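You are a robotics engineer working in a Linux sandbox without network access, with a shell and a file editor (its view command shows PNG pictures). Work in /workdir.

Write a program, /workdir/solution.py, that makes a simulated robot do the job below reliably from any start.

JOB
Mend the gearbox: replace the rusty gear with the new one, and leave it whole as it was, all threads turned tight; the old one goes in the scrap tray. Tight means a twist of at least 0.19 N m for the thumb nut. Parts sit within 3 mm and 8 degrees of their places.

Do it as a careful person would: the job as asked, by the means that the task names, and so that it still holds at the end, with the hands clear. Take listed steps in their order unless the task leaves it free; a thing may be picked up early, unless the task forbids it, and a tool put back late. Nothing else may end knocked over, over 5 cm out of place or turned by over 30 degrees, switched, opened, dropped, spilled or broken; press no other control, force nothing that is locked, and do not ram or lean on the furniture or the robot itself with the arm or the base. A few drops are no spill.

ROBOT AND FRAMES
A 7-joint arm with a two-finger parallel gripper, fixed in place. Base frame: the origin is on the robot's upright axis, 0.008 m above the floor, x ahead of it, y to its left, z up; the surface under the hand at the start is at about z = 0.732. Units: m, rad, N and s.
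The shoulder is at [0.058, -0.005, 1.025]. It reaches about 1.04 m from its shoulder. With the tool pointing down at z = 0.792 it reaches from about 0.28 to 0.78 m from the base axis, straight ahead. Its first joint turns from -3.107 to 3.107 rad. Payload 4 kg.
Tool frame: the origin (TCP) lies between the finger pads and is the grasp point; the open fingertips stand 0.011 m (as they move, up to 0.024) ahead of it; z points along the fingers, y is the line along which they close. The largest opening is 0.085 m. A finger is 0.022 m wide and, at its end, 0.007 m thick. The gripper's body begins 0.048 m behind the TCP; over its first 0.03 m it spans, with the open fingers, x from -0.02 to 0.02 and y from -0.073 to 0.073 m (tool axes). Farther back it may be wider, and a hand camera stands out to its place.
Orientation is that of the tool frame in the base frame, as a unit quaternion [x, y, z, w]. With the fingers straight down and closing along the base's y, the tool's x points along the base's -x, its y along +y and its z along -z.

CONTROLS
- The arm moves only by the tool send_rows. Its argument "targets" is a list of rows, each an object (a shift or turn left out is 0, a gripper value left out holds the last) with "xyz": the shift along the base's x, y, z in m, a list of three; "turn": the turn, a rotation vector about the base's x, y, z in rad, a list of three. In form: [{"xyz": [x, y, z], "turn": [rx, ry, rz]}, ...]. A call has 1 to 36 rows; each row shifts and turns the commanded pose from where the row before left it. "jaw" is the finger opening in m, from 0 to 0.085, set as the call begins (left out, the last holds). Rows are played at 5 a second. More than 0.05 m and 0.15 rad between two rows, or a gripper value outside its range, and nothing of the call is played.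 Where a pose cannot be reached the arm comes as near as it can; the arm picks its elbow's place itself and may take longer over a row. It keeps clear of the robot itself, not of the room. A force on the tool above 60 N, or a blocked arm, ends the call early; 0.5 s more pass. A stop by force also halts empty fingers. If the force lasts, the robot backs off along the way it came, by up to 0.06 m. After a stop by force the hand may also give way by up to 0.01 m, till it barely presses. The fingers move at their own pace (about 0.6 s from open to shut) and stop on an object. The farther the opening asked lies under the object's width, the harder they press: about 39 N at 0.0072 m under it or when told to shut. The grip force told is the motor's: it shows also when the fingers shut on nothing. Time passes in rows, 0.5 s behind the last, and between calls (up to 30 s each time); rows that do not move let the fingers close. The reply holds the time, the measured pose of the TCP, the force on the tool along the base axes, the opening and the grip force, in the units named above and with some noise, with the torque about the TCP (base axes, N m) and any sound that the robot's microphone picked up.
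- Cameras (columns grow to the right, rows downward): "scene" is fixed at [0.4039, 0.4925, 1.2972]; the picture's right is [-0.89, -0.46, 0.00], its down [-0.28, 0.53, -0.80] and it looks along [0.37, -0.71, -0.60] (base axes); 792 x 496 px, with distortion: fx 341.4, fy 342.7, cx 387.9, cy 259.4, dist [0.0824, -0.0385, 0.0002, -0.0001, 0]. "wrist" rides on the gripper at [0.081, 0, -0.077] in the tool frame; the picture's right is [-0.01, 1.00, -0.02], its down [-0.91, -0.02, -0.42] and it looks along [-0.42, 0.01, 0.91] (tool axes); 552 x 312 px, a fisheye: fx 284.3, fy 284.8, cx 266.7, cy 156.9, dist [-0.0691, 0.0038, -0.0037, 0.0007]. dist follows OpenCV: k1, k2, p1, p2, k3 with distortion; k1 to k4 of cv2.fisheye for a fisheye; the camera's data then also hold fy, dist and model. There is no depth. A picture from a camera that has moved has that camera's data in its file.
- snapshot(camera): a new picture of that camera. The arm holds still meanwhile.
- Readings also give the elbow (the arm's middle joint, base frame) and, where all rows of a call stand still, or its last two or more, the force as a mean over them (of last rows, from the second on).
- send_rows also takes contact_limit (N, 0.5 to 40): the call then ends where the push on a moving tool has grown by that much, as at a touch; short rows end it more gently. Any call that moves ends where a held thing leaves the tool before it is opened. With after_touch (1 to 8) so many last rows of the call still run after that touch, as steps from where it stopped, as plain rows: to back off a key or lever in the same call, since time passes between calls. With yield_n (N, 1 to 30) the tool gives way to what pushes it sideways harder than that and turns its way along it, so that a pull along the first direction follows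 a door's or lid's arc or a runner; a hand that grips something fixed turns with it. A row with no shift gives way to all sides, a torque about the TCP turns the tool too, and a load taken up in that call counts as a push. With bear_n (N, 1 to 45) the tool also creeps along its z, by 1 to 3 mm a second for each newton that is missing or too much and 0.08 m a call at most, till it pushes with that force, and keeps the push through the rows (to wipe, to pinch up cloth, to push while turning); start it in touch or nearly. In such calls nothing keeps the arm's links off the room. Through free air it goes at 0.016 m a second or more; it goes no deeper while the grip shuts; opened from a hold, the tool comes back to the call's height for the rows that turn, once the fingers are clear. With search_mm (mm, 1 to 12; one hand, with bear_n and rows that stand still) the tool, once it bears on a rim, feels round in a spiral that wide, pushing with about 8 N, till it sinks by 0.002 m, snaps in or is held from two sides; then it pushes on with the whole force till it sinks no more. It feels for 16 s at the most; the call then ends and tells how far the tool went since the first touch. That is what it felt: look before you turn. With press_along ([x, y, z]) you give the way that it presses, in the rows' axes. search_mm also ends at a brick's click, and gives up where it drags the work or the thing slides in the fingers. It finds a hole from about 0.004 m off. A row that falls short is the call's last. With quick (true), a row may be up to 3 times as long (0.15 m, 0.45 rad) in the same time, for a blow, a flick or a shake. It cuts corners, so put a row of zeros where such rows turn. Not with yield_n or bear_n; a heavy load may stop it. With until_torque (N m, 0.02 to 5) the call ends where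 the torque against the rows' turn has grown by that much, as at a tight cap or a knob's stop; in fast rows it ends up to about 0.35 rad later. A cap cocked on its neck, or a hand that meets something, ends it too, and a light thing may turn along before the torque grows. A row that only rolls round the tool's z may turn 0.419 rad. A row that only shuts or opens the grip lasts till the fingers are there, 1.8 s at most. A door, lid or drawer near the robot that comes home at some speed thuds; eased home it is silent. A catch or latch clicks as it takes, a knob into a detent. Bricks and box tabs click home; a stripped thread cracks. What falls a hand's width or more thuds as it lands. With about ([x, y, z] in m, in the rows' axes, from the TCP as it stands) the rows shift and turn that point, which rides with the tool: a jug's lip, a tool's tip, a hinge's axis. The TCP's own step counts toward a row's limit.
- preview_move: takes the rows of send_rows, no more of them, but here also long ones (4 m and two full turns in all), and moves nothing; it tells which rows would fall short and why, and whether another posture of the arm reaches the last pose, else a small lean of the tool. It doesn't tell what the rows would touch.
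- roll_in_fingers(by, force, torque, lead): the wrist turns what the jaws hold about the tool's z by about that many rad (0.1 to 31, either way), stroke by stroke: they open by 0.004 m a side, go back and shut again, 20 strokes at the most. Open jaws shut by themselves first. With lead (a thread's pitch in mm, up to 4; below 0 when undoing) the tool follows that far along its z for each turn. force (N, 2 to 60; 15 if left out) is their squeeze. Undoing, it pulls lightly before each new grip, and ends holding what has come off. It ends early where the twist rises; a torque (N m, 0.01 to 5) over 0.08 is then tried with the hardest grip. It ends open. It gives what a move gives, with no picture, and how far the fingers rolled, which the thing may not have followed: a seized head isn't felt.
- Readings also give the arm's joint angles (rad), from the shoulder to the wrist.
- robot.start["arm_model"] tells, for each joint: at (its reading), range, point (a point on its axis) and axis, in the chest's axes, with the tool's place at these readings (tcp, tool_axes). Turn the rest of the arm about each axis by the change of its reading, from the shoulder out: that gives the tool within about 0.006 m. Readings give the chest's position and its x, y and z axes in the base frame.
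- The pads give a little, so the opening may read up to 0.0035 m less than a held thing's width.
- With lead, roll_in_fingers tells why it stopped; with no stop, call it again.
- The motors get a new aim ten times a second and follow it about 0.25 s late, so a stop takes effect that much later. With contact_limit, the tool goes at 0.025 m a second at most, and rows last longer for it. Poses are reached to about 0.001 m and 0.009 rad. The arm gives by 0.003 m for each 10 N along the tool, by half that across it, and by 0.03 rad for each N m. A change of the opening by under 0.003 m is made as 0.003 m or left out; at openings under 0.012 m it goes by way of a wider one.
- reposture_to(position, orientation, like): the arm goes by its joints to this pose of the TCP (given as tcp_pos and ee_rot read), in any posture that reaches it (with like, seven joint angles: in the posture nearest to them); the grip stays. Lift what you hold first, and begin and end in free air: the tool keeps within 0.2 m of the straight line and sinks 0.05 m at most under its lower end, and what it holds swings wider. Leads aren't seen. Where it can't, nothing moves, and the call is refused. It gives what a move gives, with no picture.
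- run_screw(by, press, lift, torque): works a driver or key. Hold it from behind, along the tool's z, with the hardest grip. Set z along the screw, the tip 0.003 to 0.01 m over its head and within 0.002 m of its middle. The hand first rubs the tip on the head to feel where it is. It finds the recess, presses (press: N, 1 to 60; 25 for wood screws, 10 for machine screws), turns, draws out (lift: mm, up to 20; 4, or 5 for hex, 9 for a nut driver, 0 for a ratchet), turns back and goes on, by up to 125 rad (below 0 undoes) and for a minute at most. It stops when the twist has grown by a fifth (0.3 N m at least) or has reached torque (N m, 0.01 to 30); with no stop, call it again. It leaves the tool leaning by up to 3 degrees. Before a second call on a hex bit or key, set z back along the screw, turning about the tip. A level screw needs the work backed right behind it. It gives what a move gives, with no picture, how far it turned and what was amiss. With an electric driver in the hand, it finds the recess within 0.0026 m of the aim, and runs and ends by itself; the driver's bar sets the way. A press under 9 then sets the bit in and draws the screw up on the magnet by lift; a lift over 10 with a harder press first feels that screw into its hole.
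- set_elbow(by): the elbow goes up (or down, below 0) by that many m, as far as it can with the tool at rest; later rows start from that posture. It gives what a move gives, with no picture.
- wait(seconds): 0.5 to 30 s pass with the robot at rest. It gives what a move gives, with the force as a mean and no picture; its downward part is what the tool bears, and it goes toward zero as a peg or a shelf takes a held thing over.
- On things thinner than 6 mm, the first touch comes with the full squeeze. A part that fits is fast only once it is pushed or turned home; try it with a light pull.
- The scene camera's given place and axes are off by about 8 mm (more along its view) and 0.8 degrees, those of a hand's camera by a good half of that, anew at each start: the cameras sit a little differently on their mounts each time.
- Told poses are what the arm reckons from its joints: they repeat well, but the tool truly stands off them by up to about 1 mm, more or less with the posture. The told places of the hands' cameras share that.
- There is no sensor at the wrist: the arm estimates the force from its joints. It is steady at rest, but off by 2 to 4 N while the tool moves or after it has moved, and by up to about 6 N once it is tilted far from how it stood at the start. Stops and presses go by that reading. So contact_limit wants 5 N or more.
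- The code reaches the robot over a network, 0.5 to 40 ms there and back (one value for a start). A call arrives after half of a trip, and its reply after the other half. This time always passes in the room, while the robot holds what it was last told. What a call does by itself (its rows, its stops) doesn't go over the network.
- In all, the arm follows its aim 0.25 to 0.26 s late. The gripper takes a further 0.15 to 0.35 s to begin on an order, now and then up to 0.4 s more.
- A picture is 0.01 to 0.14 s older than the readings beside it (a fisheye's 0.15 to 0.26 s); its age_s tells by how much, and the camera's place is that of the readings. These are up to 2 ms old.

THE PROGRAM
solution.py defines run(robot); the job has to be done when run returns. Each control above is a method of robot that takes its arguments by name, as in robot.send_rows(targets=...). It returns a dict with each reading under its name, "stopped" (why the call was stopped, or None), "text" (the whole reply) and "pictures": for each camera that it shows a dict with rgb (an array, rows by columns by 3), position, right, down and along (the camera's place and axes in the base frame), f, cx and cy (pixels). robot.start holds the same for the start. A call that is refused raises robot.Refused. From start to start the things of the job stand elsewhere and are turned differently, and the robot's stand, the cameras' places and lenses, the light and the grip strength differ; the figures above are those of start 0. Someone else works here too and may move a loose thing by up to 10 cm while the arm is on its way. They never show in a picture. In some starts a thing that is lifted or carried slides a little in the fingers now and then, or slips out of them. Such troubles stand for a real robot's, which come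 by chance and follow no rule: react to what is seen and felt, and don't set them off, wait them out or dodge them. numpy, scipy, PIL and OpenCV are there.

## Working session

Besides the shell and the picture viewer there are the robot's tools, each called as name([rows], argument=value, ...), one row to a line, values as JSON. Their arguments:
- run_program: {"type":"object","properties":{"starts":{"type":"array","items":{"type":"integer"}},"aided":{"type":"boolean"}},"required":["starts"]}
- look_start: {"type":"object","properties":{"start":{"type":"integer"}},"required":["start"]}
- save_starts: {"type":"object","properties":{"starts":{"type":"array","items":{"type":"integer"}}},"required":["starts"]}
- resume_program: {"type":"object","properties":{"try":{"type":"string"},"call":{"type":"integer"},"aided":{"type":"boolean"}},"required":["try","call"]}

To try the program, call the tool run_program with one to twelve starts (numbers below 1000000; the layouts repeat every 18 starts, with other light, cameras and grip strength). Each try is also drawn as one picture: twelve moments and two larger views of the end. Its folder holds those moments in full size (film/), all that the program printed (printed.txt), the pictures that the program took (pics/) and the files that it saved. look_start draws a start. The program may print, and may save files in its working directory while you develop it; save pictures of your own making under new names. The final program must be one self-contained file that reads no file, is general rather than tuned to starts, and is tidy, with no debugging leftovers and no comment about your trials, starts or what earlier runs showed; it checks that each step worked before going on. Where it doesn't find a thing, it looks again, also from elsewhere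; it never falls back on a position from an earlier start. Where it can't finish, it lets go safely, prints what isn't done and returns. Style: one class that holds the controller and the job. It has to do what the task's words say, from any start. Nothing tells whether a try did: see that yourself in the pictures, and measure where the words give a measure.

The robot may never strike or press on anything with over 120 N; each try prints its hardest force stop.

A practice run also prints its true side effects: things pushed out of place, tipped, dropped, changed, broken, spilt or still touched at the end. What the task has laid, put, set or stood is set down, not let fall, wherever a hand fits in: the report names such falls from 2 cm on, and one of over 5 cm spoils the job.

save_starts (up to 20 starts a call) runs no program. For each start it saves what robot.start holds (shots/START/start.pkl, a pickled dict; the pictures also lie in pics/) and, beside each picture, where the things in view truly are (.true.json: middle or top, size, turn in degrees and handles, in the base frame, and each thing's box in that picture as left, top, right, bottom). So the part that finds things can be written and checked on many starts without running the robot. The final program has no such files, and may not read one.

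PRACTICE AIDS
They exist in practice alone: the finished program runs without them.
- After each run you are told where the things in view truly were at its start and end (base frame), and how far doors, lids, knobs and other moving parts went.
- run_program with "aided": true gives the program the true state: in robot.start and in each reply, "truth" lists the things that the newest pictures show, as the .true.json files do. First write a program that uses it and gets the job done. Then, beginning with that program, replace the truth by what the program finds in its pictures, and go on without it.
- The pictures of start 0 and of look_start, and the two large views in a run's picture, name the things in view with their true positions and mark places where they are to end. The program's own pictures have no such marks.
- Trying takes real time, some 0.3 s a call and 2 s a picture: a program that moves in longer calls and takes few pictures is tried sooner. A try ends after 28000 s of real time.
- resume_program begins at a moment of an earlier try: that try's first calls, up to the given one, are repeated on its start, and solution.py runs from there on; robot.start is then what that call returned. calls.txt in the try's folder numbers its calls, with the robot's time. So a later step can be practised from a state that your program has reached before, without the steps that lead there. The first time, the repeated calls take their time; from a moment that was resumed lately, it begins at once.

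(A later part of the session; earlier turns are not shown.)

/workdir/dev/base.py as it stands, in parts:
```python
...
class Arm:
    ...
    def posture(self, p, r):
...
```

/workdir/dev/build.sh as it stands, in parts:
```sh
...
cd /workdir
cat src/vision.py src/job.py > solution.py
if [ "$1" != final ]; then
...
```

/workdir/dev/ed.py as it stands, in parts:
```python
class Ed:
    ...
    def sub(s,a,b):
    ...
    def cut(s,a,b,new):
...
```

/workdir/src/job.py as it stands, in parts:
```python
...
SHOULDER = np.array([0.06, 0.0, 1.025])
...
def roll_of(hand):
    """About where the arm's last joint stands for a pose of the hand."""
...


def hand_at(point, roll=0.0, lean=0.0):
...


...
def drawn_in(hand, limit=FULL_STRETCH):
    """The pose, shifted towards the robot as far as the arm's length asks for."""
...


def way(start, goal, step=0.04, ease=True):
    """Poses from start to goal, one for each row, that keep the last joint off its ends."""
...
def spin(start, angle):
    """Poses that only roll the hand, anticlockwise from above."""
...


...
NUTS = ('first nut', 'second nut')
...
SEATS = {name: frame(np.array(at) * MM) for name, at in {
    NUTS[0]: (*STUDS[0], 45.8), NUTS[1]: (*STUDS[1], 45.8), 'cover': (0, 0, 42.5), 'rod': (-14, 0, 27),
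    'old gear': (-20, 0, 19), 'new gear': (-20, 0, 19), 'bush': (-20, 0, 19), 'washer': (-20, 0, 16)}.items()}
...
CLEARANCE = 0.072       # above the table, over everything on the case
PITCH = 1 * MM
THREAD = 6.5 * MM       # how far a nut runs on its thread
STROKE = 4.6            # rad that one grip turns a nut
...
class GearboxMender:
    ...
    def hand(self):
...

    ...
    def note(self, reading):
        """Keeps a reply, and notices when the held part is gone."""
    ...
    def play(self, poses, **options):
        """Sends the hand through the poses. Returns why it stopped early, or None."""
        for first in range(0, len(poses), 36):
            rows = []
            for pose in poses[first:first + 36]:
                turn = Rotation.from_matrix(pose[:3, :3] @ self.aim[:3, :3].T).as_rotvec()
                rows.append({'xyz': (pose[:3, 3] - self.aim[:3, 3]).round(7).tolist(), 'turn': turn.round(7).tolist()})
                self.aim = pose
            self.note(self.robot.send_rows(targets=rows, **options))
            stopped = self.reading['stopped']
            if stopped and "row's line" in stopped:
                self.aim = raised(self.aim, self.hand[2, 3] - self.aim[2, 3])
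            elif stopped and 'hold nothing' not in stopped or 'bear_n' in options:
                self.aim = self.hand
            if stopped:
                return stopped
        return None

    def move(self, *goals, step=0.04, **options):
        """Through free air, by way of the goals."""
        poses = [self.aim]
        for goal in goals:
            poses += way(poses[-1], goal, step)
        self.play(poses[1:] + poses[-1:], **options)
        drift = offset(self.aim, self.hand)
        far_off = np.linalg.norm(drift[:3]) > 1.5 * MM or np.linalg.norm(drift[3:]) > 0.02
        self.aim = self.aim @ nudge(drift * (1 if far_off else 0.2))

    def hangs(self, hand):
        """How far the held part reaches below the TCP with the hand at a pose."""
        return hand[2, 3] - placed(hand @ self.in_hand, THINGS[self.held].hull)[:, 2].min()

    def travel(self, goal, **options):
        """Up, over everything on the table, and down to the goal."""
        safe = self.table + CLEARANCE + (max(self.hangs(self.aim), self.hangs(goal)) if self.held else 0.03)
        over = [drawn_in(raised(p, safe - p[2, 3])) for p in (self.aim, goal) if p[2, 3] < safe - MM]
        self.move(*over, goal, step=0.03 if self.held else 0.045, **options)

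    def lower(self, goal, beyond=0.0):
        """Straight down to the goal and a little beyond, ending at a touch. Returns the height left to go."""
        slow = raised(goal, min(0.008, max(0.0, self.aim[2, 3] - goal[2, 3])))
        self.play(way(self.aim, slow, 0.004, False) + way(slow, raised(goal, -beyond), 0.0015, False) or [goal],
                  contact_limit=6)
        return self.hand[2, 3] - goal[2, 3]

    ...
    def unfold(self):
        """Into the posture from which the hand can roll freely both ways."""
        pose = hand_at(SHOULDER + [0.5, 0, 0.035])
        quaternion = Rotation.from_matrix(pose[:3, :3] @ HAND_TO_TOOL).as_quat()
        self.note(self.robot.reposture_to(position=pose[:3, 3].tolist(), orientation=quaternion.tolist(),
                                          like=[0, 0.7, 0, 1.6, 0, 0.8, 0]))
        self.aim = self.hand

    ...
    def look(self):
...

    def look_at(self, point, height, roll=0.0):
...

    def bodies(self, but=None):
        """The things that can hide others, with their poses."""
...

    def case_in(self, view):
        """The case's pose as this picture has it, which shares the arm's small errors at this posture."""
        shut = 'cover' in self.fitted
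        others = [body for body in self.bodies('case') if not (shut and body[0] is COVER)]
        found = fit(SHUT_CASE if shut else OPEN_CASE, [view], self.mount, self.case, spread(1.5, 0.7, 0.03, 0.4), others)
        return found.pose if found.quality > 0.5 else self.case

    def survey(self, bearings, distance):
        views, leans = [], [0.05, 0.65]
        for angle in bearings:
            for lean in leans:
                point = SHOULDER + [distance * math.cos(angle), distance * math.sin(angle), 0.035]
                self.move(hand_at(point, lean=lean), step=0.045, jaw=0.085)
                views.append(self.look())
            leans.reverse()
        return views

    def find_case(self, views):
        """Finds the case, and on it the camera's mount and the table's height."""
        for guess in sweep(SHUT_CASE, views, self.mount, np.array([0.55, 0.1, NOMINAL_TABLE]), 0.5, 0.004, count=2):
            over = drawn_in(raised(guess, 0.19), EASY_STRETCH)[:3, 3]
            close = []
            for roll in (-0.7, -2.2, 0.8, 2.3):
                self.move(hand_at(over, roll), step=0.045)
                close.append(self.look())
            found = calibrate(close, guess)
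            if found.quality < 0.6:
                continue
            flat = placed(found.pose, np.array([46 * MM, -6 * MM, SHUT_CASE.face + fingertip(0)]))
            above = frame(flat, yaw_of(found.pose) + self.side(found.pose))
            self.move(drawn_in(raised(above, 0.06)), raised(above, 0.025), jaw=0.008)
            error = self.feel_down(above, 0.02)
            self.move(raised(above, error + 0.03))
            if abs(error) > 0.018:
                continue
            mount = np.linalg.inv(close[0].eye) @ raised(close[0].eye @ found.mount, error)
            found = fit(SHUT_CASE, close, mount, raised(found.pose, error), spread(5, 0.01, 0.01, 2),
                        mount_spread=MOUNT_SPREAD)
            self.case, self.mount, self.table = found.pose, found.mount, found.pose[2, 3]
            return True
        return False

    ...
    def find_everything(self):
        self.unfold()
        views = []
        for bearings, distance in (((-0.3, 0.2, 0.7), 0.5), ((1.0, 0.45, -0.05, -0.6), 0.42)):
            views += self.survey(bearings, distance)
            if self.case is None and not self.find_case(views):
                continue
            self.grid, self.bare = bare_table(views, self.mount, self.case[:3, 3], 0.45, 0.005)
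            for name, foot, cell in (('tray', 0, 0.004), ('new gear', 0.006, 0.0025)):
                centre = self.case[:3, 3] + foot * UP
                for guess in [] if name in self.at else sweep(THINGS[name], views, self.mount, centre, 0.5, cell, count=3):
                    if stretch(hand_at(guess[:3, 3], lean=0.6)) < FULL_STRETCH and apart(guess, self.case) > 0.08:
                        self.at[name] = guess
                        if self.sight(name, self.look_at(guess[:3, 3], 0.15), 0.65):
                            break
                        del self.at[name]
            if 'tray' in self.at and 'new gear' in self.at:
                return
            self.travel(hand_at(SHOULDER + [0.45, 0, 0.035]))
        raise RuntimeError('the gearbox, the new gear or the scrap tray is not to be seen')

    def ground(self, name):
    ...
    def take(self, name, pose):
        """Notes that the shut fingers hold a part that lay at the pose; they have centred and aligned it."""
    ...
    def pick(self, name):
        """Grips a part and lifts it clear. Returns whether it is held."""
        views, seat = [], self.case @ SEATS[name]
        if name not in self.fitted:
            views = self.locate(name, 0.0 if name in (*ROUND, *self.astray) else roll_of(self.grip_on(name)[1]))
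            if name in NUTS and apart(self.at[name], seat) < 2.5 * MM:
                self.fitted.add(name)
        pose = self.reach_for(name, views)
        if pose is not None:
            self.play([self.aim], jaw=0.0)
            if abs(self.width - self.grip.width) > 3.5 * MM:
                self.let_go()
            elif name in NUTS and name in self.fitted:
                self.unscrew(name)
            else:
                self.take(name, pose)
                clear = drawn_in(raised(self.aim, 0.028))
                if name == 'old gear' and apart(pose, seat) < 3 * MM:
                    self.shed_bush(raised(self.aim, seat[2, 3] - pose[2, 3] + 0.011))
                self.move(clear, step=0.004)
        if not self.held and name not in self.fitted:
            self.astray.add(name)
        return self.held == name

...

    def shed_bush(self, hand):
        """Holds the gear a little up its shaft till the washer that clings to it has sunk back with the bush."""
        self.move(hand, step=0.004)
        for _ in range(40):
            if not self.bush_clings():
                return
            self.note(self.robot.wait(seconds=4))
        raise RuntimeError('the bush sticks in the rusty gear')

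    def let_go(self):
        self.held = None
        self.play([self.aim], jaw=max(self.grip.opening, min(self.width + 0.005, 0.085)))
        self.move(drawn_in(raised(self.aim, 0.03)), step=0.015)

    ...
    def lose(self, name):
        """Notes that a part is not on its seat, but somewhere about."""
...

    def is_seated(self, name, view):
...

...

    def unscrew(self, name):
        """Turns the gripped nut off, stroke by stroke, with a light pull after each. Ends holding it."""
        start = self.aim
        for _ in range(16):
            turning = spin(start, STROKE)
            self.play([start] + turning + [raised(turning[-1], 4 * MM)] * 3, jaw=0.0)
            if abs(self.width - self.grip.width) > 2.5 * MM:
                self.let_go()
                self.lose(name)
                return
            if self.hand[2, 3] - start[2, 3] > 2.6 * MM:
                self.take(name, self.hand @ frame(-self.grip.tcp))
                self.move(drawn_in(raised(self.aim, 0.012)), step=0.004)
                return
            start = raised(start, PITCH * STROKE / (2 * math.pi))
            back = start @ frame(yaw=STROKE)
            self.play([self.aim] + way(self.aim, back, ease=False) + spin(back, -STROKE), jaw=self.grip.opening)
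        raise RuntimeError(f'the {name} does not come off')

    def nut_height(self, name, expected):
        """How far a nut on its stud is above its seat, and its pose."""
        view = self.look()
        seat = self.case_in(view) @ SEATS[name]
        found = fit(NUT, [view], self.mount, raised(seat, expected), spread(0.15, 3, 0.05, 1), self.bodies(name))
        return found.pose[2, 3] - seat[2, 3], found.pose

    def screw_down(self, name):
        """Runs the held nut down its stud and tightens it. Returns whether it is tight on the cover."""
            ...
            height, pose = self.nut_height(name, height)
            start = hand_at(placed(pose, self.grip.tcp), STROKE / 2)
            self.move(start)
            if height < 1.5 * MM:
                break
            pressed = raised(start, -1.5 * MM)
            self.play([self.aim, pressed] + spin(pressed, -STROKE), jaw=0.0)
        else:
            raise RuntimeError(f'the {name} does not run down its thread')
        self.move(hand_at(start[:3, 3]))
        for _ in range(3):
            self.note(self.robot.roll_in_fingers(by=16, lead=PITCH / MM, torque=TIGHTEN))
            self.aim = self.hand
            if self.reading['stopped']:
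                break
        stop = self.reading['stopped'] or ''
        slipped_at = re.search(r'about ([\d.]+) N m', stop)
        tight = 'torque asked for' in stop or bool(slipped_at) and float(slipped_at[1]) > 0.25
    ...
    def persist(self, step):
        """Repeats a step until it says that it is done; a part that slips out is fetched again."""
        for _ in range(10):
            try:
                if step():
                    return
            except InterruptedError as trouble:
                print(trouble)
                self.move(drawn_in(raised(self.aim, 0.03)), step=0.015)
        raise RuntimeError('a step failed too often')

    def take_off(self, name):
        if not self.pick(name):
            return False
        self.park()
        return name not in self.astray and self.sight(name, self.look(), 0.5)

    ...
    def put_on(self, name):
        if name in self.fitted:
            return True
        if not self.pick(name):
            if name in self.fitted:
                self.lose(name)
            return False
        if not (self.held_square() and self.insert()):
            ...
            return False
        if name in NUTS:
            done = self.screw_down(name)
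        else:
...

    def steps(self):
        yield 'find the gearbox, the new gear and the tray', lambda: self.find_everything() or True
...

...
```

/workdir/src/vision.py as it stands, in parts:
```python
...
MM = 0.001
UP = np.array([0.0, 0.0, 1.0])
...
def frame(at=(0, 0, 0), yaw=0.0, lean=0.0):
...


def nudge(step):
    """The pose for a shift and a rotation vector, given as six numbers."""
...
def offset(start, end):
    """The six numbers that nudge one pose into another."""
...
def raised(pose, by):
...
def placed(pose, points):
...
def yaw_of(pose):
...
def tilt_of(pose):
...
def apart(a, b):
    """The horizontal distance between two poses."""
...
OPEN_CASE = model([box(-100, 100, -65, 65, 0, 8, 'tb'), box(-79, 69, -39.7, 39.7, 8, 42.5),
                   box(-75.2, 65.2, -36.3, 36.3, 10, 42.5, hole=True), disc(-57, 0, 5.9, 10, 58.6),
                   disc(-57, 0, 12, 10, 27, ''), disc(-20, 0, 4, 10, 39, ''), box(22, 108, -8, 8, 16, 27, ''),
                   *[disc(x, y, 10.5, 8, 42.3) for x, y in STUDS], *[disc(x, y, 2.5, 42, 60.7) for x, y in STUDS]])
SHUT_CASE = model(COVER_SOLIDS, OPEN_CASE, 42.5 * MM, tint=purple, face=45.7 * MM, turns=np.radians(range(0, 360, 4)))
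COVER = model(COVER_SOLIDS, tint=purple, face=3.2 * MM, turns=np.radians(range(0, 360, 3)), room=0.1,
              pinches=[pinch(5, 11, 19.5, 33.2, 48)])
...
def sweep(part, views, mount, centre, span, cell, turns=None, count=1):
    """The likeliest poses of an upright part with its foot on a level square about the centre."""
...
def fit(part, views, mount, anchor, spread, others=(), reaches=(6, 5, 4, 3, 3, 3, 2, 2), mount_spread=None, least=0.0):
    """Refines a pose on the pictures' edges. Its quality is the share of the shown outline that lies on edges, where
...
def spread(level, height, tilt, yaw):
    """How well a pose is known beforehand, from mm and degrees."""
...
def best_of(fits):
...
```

View /workdir/pics/a.png

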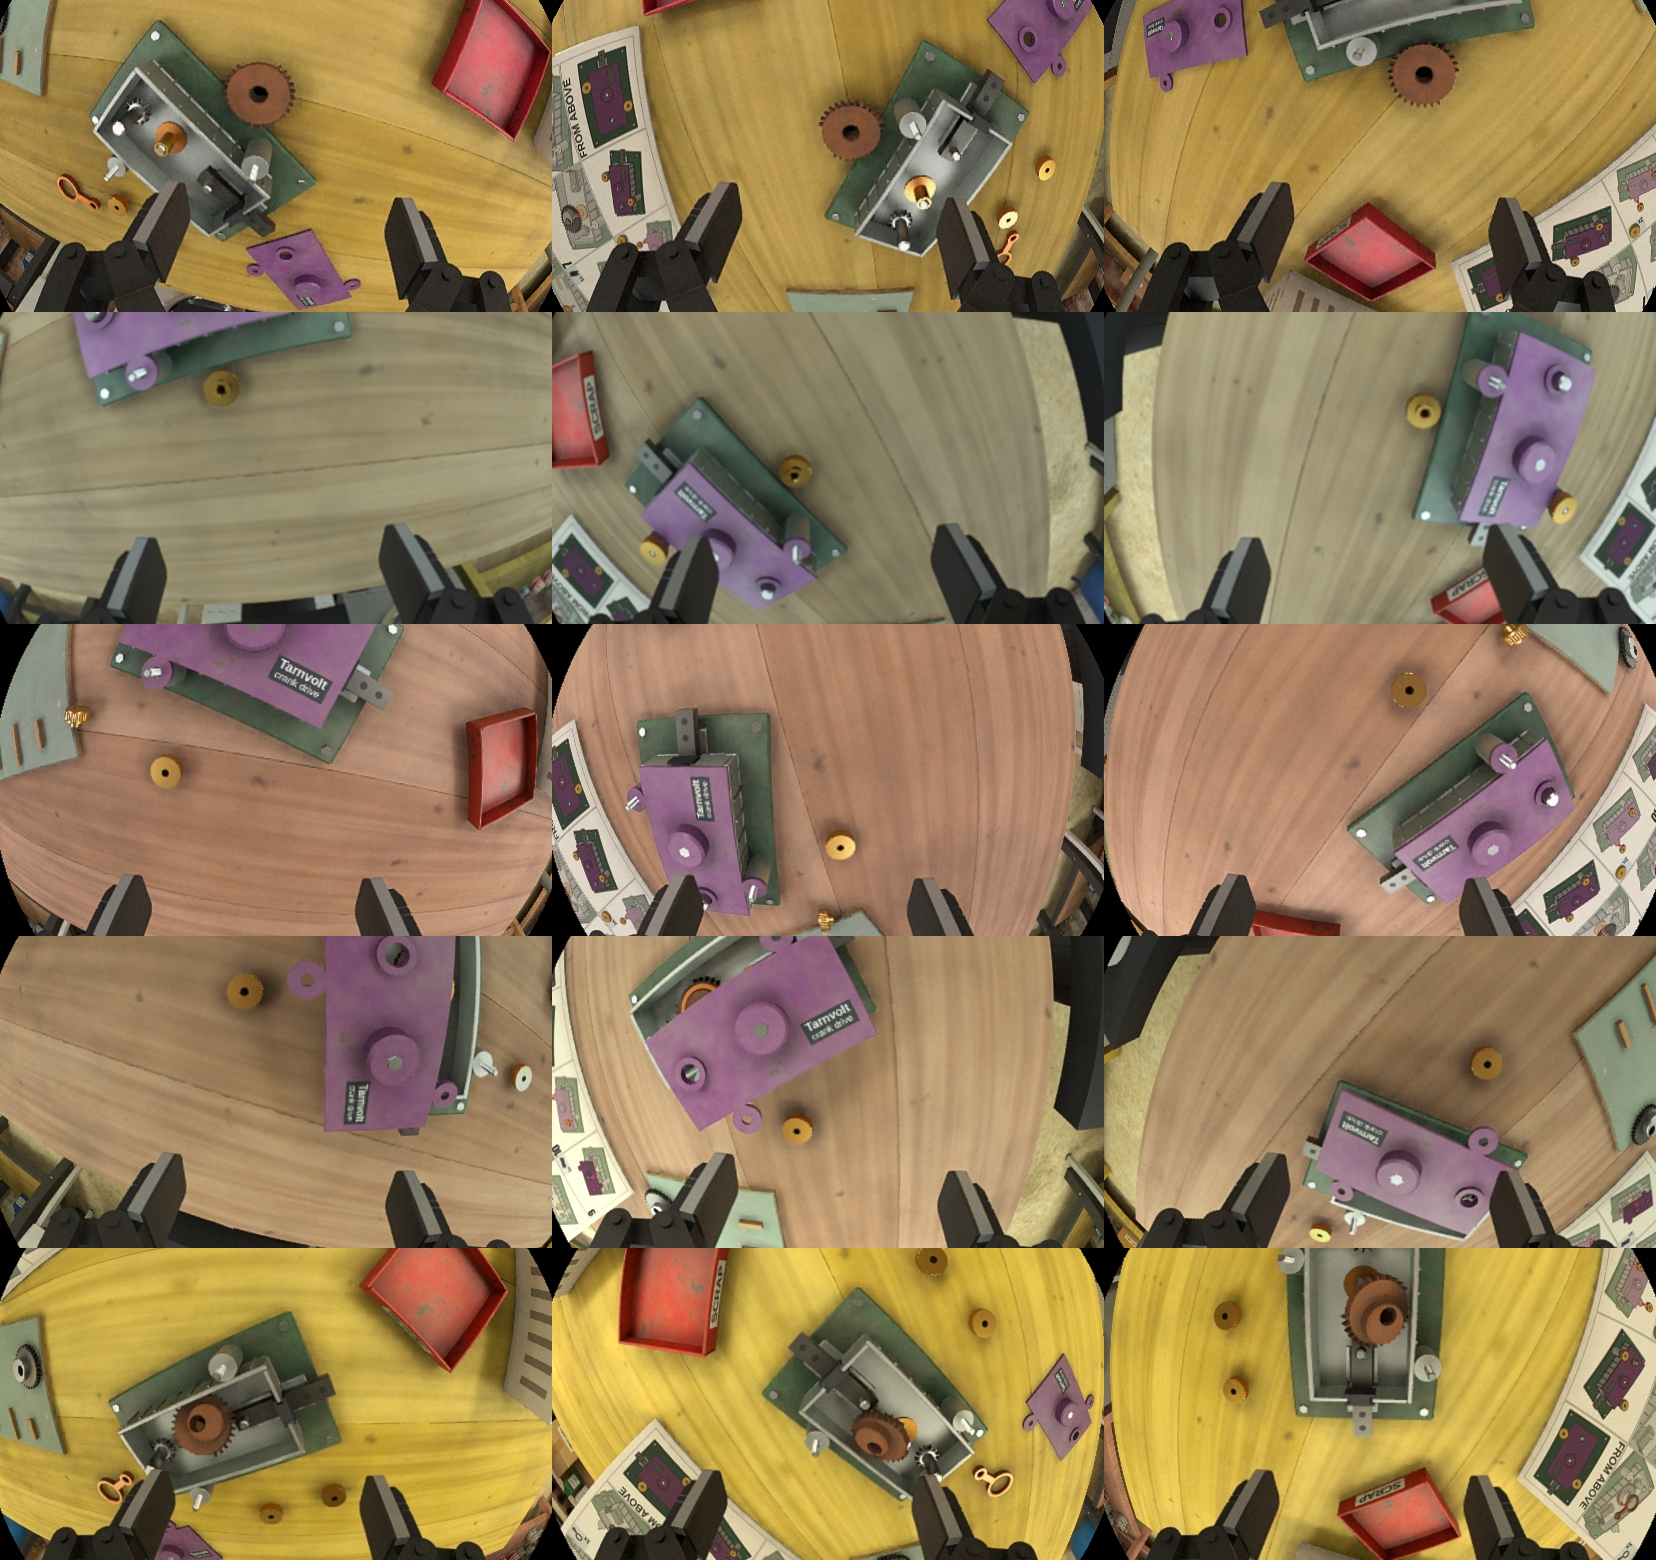

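```bash
cd /workdir/dev && cat ed.py build.sh && cp ../src/job.py job_026.py && cp ../src/vision.py vision_026.py && cat > e1.py <<'E'
from ed import *
with Ed('src/job.py') as e:
    e.sub('''            stopped = self.reading['stopped']
            if stopped and "row's line" in stopped:''','''            stopped = self.reading['stopped'] or ('out of reach' if 'out of reach' in self.reading['text'] else None)
            if stopped and "row's line" in stopped:''')
    e.cut('''    def move(self, *goals''','''    def hangs(self''','''    def move(self, *goals, step=0.04, **options):
        """Through free air, by way of the goals. Returns whether the hand arrived."""
        poses = [self.aim]
        for goal in goals:
            poses += way(poses[-1], goal, step)
        stopped = self.play(poses[1:] + poses[-1:], **options) or ''
        drift, miss = offset(self.aim, self.hand), offset(poses[-1], self.hand)
        far_off = np.linalg.norm(drift[:3]) > 1.5 * MM or np.linalg.norm(drift[3:]) > 0.02
        self.aim = self.aim @ nudge(drift * (1 if far_off else 0.2))
        if 'passed its limit' in stopped or 'blocked' in stopped:
            raise InterruptedError('the arm met something')
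        return np.linalg.norm(miss[:3]) < 0.01 and np.linalg.norm(miss[3:]) < 0.1

    def lift(self, height, step=0.004, pull=9):
        """Draws what the fingers hold straight up, and puts it back if it holds fast. Returns whether it came."""
        start, low = self.aim, self.hand[2, 3]
        rows = way(start, drawn_in(raised(start, height)), step)
        if self.play(rows + rows[-1:], contact_limit=pull) or self.hand[2, 3] < low + height - 3 * MM:
            self.play(way(self.aim, start, step, False) + [start])
            return False
        return True

''')
    e.cut('''    def travel(self, goal''','''    def lower(self''','''    def travel(self, goal, **options):
        """Up, over everything on the table, and down to the goal; from a fresh posture if the arm is contorted."""
        joints = self.reading['joint angles']
        for contorted in (abs(joints[2]) > 1.4 or joints[5] < 0 and tilt_of(goal) < 0.5, True):
            if contorted:
                self.unfold()
            safe = self.table + CLEARANCE + (max(self.hangs(self.aim), self.hangs(goal)) if self.held else 0.03)
            over = [drawn_in(raised(p, safe - p[2, 3])) for p in (self.aim, goal) if p[2, 3] < safe - MM]
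            if self.move(*over, goal, step=0.03 if self.held else 0.045, **options) or contorted:
                return

''')
    e.sub('''        pose = hand_at(SHOULDER + [0.5, 0, 0.035])
        quaternion =''','''        pose = hand_at(SHOULDER + [0.5, 0, 0.035])
        if self.aim[2, 3] < pose[2, 3] - 0.05:
            self.move(drawn_in(raised(self.aim, 0.06)), drawn_in(raised(self.aim, pose[2, 3] - self.aim[2, 3]), 0.62))
        quaternion =''')
    e.sub('''                self.unscrew(name)
            else:
                self.take(name, pose)
                clear = drawn_in(raised(self.aim, 0.028))
                if name == 'old gear' and apart(pose, seat) < 3 * MM:
                    self.shed_bush(raised(self.aim, seat[2, 3] - pose[2, 3] + 0.011))
                self.move(clear, step=0.004)
''','''                self.unscrew(name, pose[2, 3] - seat[2, 3])
            else:
                self.take(name, pose)
                clear = self.aim[2, 3] + 0.028
                if name == 'old gear' and apart(pose, seat) < 3 * MM:
                    self.shed_bush(seat[2, 3] - pose[2, 3] + 0.011)
                if not self.lift(clear - self.aim[2, 3]):
                    self.at[name] = pose
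                    self.let_go()
''')
    e.sub('''    def shed_bush(self, hand):''','''    def shed_bush(self, rise):''')
    e.sub('''        self.move(hand, step=0.004)
        for _ in range(40):''','''        if not self.lift(rise):
            raise RuntimeError('the rusty gear holds fast')
        for _ in range(40):''')
    e.cut('''    def unscrew(self, name):''','''    def nut_height(''','''    def unscrew(self, name, height):
        """Turns the gripped nut, which stands so far up its thread, off it stroke by stroke. Ends holding it."""
        start = self.aim
        for _ in range(16):
            rise = np.clip(THREAD + MM - height, 0, PITCH * STROKE / (2 * math.pi))
            self.play([start] + spin(raised(start, rise), STROKE), jaw=0.0)
            start, height = raised(start, rise), height + rise
            if abs(self.width - self.grip.width) > 2.5 * MM:
                self.let_go()
                self.lose(name)
                return
            if height > THREAD and self.lift(0.016, step=0.002, pull=6):
                self.take(name, self.hand @ frame(-self.grip.tcp))
                self.note(self.reading)
                return
            self.play([self.aim] + spin(self.aim, -STROKE), jaw=self.grip.opening)
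        raise RuntimeError(f'the {name} does not come off')

''')
E
python3 e1.py; grep -h "left the tool\|hold nothing" ../runs/02[01]_*/log.txt | cut -c1-330 | head
```

```text
class Ed:
    def __init__(s,p): s.p='/workdir/'+p; s.s=open(s.p).read()
    def __enter__(s): return s
    def __exit__(s,t,*a):
        if t is None: open(s.p,'w').write(s.s)
    def sub(s,a,b):
        assert s.s.count(a)==1,(s.s.count(a),a); s.s=s.s.replace(a,b)
    def cut(s,a,b,new):
        i=s.s.index(a); j=s.s.index(b,i); s.s=s.s[:i]+new+s.s[j:]
#!/bin/bash
# usage: build.sh final | build.sh dev [main-snippet-file]
cd /workdir
cat src/vision.py src/job.py > solution.py
if [ "$1" != final ]; then
  echo "
TRACE = 'find_case sight locate see_held reach_for pick park scrap insert is_seated unscrew nut_height screw_down take_off put_on held_square hunt bush_clings shed_bush check_shaft grip_on discard_old_gear'.split()
def MAIN(m): m.mend()" >> solution.py
  [ -n "$2" ] && cat "$2" >> solution.py
  cat dev/tail.py >> solution.py
fi
python3 -m py_compile solution.py && python3 -m pyflakes solution.py 2>/dev/null | head
[153 443]    send 10 {} p [739.3, 335.1, 800.9] aimerr [0.8, -0.1, -1.6] f [-1.7, 1.3, -1.9] tz -0.02 w 0.0 j3,7 -0.002 -0.171 stopped in row 9: the held thing left the tool; the commanded pose is now the measured one
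[110 363]    send 18 {} p [620.9, 154.9, 829.6] aimerr [37.2, 71.3, 50.4] f [-0.5, 1.0, 0.7] tz -0.07 w 0.0 j3,7 -0.087 0.154 stopped in row 10: the held thing left the tool; the commanded pose is now the measured one
[110 356]    send 18 {} p [524.6, 169.4, 792.9] aimerr [-0.6, 0.4, 0.2] f [1.4, -0.9, -0.3] tz 0.09 w 0.0 j3,7 -0.354 1.265 stopped in row 18: the held thing left the tool; the commanded pose is now the measured one
```

```bash
cd /workdir && cat runs/02[16]_*/log.txt | awk '/ >/{t=$3} /fit (OPEN|SHUT) 1 q/{k=t" "$4; n[k]++; if(!(k in m)||$7<m[k])m[k]=$7; s[k]+=$7; if($7<0.6)l[k]++} END{for(k in n)print k,n[k],"min",m[k],"mean",s[k]/n[k],"low",l[k]+0}'; grep -h "moved\|someone\|Someone" runs/021_*/*.txt | head -5; ls runs/021_start0
```

```text
>reach_for SHUT 24 min 0.71 mean 0.89625 low 0
>grip_on OPEN 8 min 0.86 mean 0.89875 low 0
>nut_height SHUT 98 min 0.53 mean 0.773673 low 9
>held_square SHUT 12 min 0.62 mean 0.8075 low 0
>is_seated OPEN 29 min 0.71 mean 0.852069 low 0
>reach_for OPEN 15 min 0.79 mean 0.891333 low 0
>grip_on SHUT 20 min 0.72 mean 0.8945 low 0
>held_square OPEN 39 min 0.65 mean 0.913333 low 0
>is_seated SHUT 7 min 0.84 mean 0.902857 low 0
calls.txt
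film
film.png
log.txt
pics
printed.txt
recs.pkl
solution.py
```

```bash
cd /workdir/dev && cat > e2.py <<'E'
from ed import *
with Ed('src/job.py') as e:
    e.sub('''    def hangs(self''','''    def roll_to(self, goal, **options):
        """Lets the fingers move, then shifts the hand to the goal's place and rolls it round to the goal."""
        angle = roll_of(goal) - roll_of(self.aim)
        there = goal @ frame(yaw=-angle)
        self.play([self.aim] + way(self.aim, there, ease=False) + spin(there, angle), **options)

    def hangs(self''')
    e.cut('''    def unscrew(self, name, height):''','''    def nut_height(''','''    def unscrew(self, name, height):
        """Turns the gripped nut, which stands so far up its thread, off it stroke by stroke. Ends holding it."""
        foot = self.aim[:3, 3] - height * UP
        for _ in range(16):
            height = min(height + PITCH * STROKE / (2 * math.pi), THREAD + MM)
            self.roll_to(hand_at(foot + height * UP, STROKE / 2), jaw=0.0)
            if abs(self.width - self.grip.width) > 2.5 * MM:
                self.let_go()
                self.lose(name)
                return
            if height > THREAD:
                self.take(name, self.hand @ frame(-self.grip.tcp))
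                if self.lift(0.016, step=0.002, pull=6):
                    return
                self.held = None
                self.fitted.add(name)
            self.roll_to(hand_at(foot + height * UP, -STROKE / 2), jaw=self.grip.opening)
        raise RuntimeError(f'the {name} does not come off')

''')
    e.cut('''        self.held = None
        self.fitted.add(name)
        self.play([raised(self.aim, -1.5''','''        else:
            raise RuntimeError(f'the {name} does not run down''','''        self.roll_to(hand_at(self.aim[:3, 3] - 1.5 * MM * UP, -STROKE / 2))
        height = THREAD
        for _ in range(14):
            self.roll_to(hand_at(self.aim[:3, 3] + MM * UP, STROKE / 2), jaw=self.grip.opening)
            self.play([self.aim])
            height, pose = self.nut_height(name, height)
            start = hand_at(placed(pose, self.grip.tcp), STROKE / 2)
            self.move(start)
            if height < 1.5 * MM:
                break
            self.roll_to(hand_at(start[:3, 3] - 1.5 * MM * UP, -STROKE / 2), jaw=0.0)
''')
    e.cut('''        if name in NUTS:
            done = self.screw_down''','''    def steps(self)''','''        self.held, done = None, False
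        self.fitted.add(name)
        try:
            if name in NUTS:
                done = self.screw_down(name)
            else:
                self.let_go()
                done = self.is_seated(name, self.look())
        finally:
            if not done:
                self.lose(name)
        return done

''')
    e.cut('''    def case_in(self, view):''','''    def survey(''','''    def fit_case(self, views, guess, known_to):
        shut = 'cover' in self.fitted
        others = [body for body in self.bodies('case') if not (shut and body[0] is COVER)]
        return fit(SHUT_CASE if shut else OPEN_CASE, views, self.mount, guess, known_to, others)

    def case_in(self, view):
        """The case's pose as this picture has it, which shares the arm's small errors at this posture."""
        found = self.fit_case([view], self.case, spread(1.5, 0.7, 0.03, 0.4))
        if found.quality < 0.4 or apart(found.pose, self.case) > 3 * MM:
            raise InterruptedError('the gearbox is not where it was')
        return found.pose if found.quality > 0.5 else self.case

    def follow_case(self):
        """Finds the case again, as it may have been shifted."""
        views = [self.look_at(self.case[:3, 3], 0.19, roll) for roll in (-1.0, 1.0)]
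        part, turns = SHUT_CASE if 'cover' in self.fitted else OPEN_CASE, yaw_of(self.case) + np.arange(-0.8, 0.8, 0.05)
        guesses = [self.case, *sweep(part, views, self.mount, self.case[:3, 3], 0.15, 0.0025, turns, count=2)]
        best = best_of(self.fit_case(views, guess, spread(4, 0.01, 0.01, 4)) for guess in guesses)
        if best.quality > 0.6:
            self.case = best.pose

''')
    e.sub('''            self.move(raised(above, error + 0.03))
            if abs(error) > 0.018:
                continue
''','''            self.move(raised(above, error + 0.03))
            unmoved = fit(SHUT_CASE, [self.look()], found.mount, found.pose, spread(1.5, 1.5, 0.03, 0.4)).quality > 0.5
            if abs(error) > 0.018 or not unmoved:
                continue
''')
    e.cut('''        views = []
        for bearings, distance in (((-0.3''','''                continue
            self.grid''','''        views = []
        for bearings, distance in (((-0.3, 0.2, 0.7), 0.5), ((1.0, 0.45, -0.05, -0.6), 0.42), ((-0.5, 0.0, 0.5), 0.5)):
            latest = self.survey(bearings, distance)
            views = latest if self.case is None else views + latest
            if self.case is None and not self.find_case(views):
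''')
    e.sub('''                return
            self.travel(hand_at(SHOULDER + [0.45, 0, 0.035]))
''','''                return
''')
    e.sub('''        self.unfold()
        views = []
        for bearings''','''        views = []
        for bearings''')
    e.sub('''        views, leans = [], [0.05, 0.65]
''','''        self.unfold()
        views, leans = [], [0.05, 0.65]
''')
    e.cut('''        for _ in range(10):
            try:''','''    def take_off(''','''        for attempt in range(10):
            try:
                if attempt and self.case is not None:
                    self.move(drawn_in(raised(self.aim, 0.03)), step=0.015)
                    self.follow_case()
                if step():
                    return
            except InterruptedError as trouble:
                print(trouble)
        raise RuntimeError('a step failed too often')

''')
    e.sub('''        views, seat = [], self.case @ SEATS[name]
        if name not in self.fitted:''','''        views, seat = [], self.case @ SEATS[name]
        if self.held == name:
            return True
        if name not in self.fitted:''')
E
python3 e2.py; sed -i 's/discard_old_gear/discard_old_gear follow_case lift unfold/' build.sh; cd ..; dev/build.sh dev
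```

```text
(no output)
```

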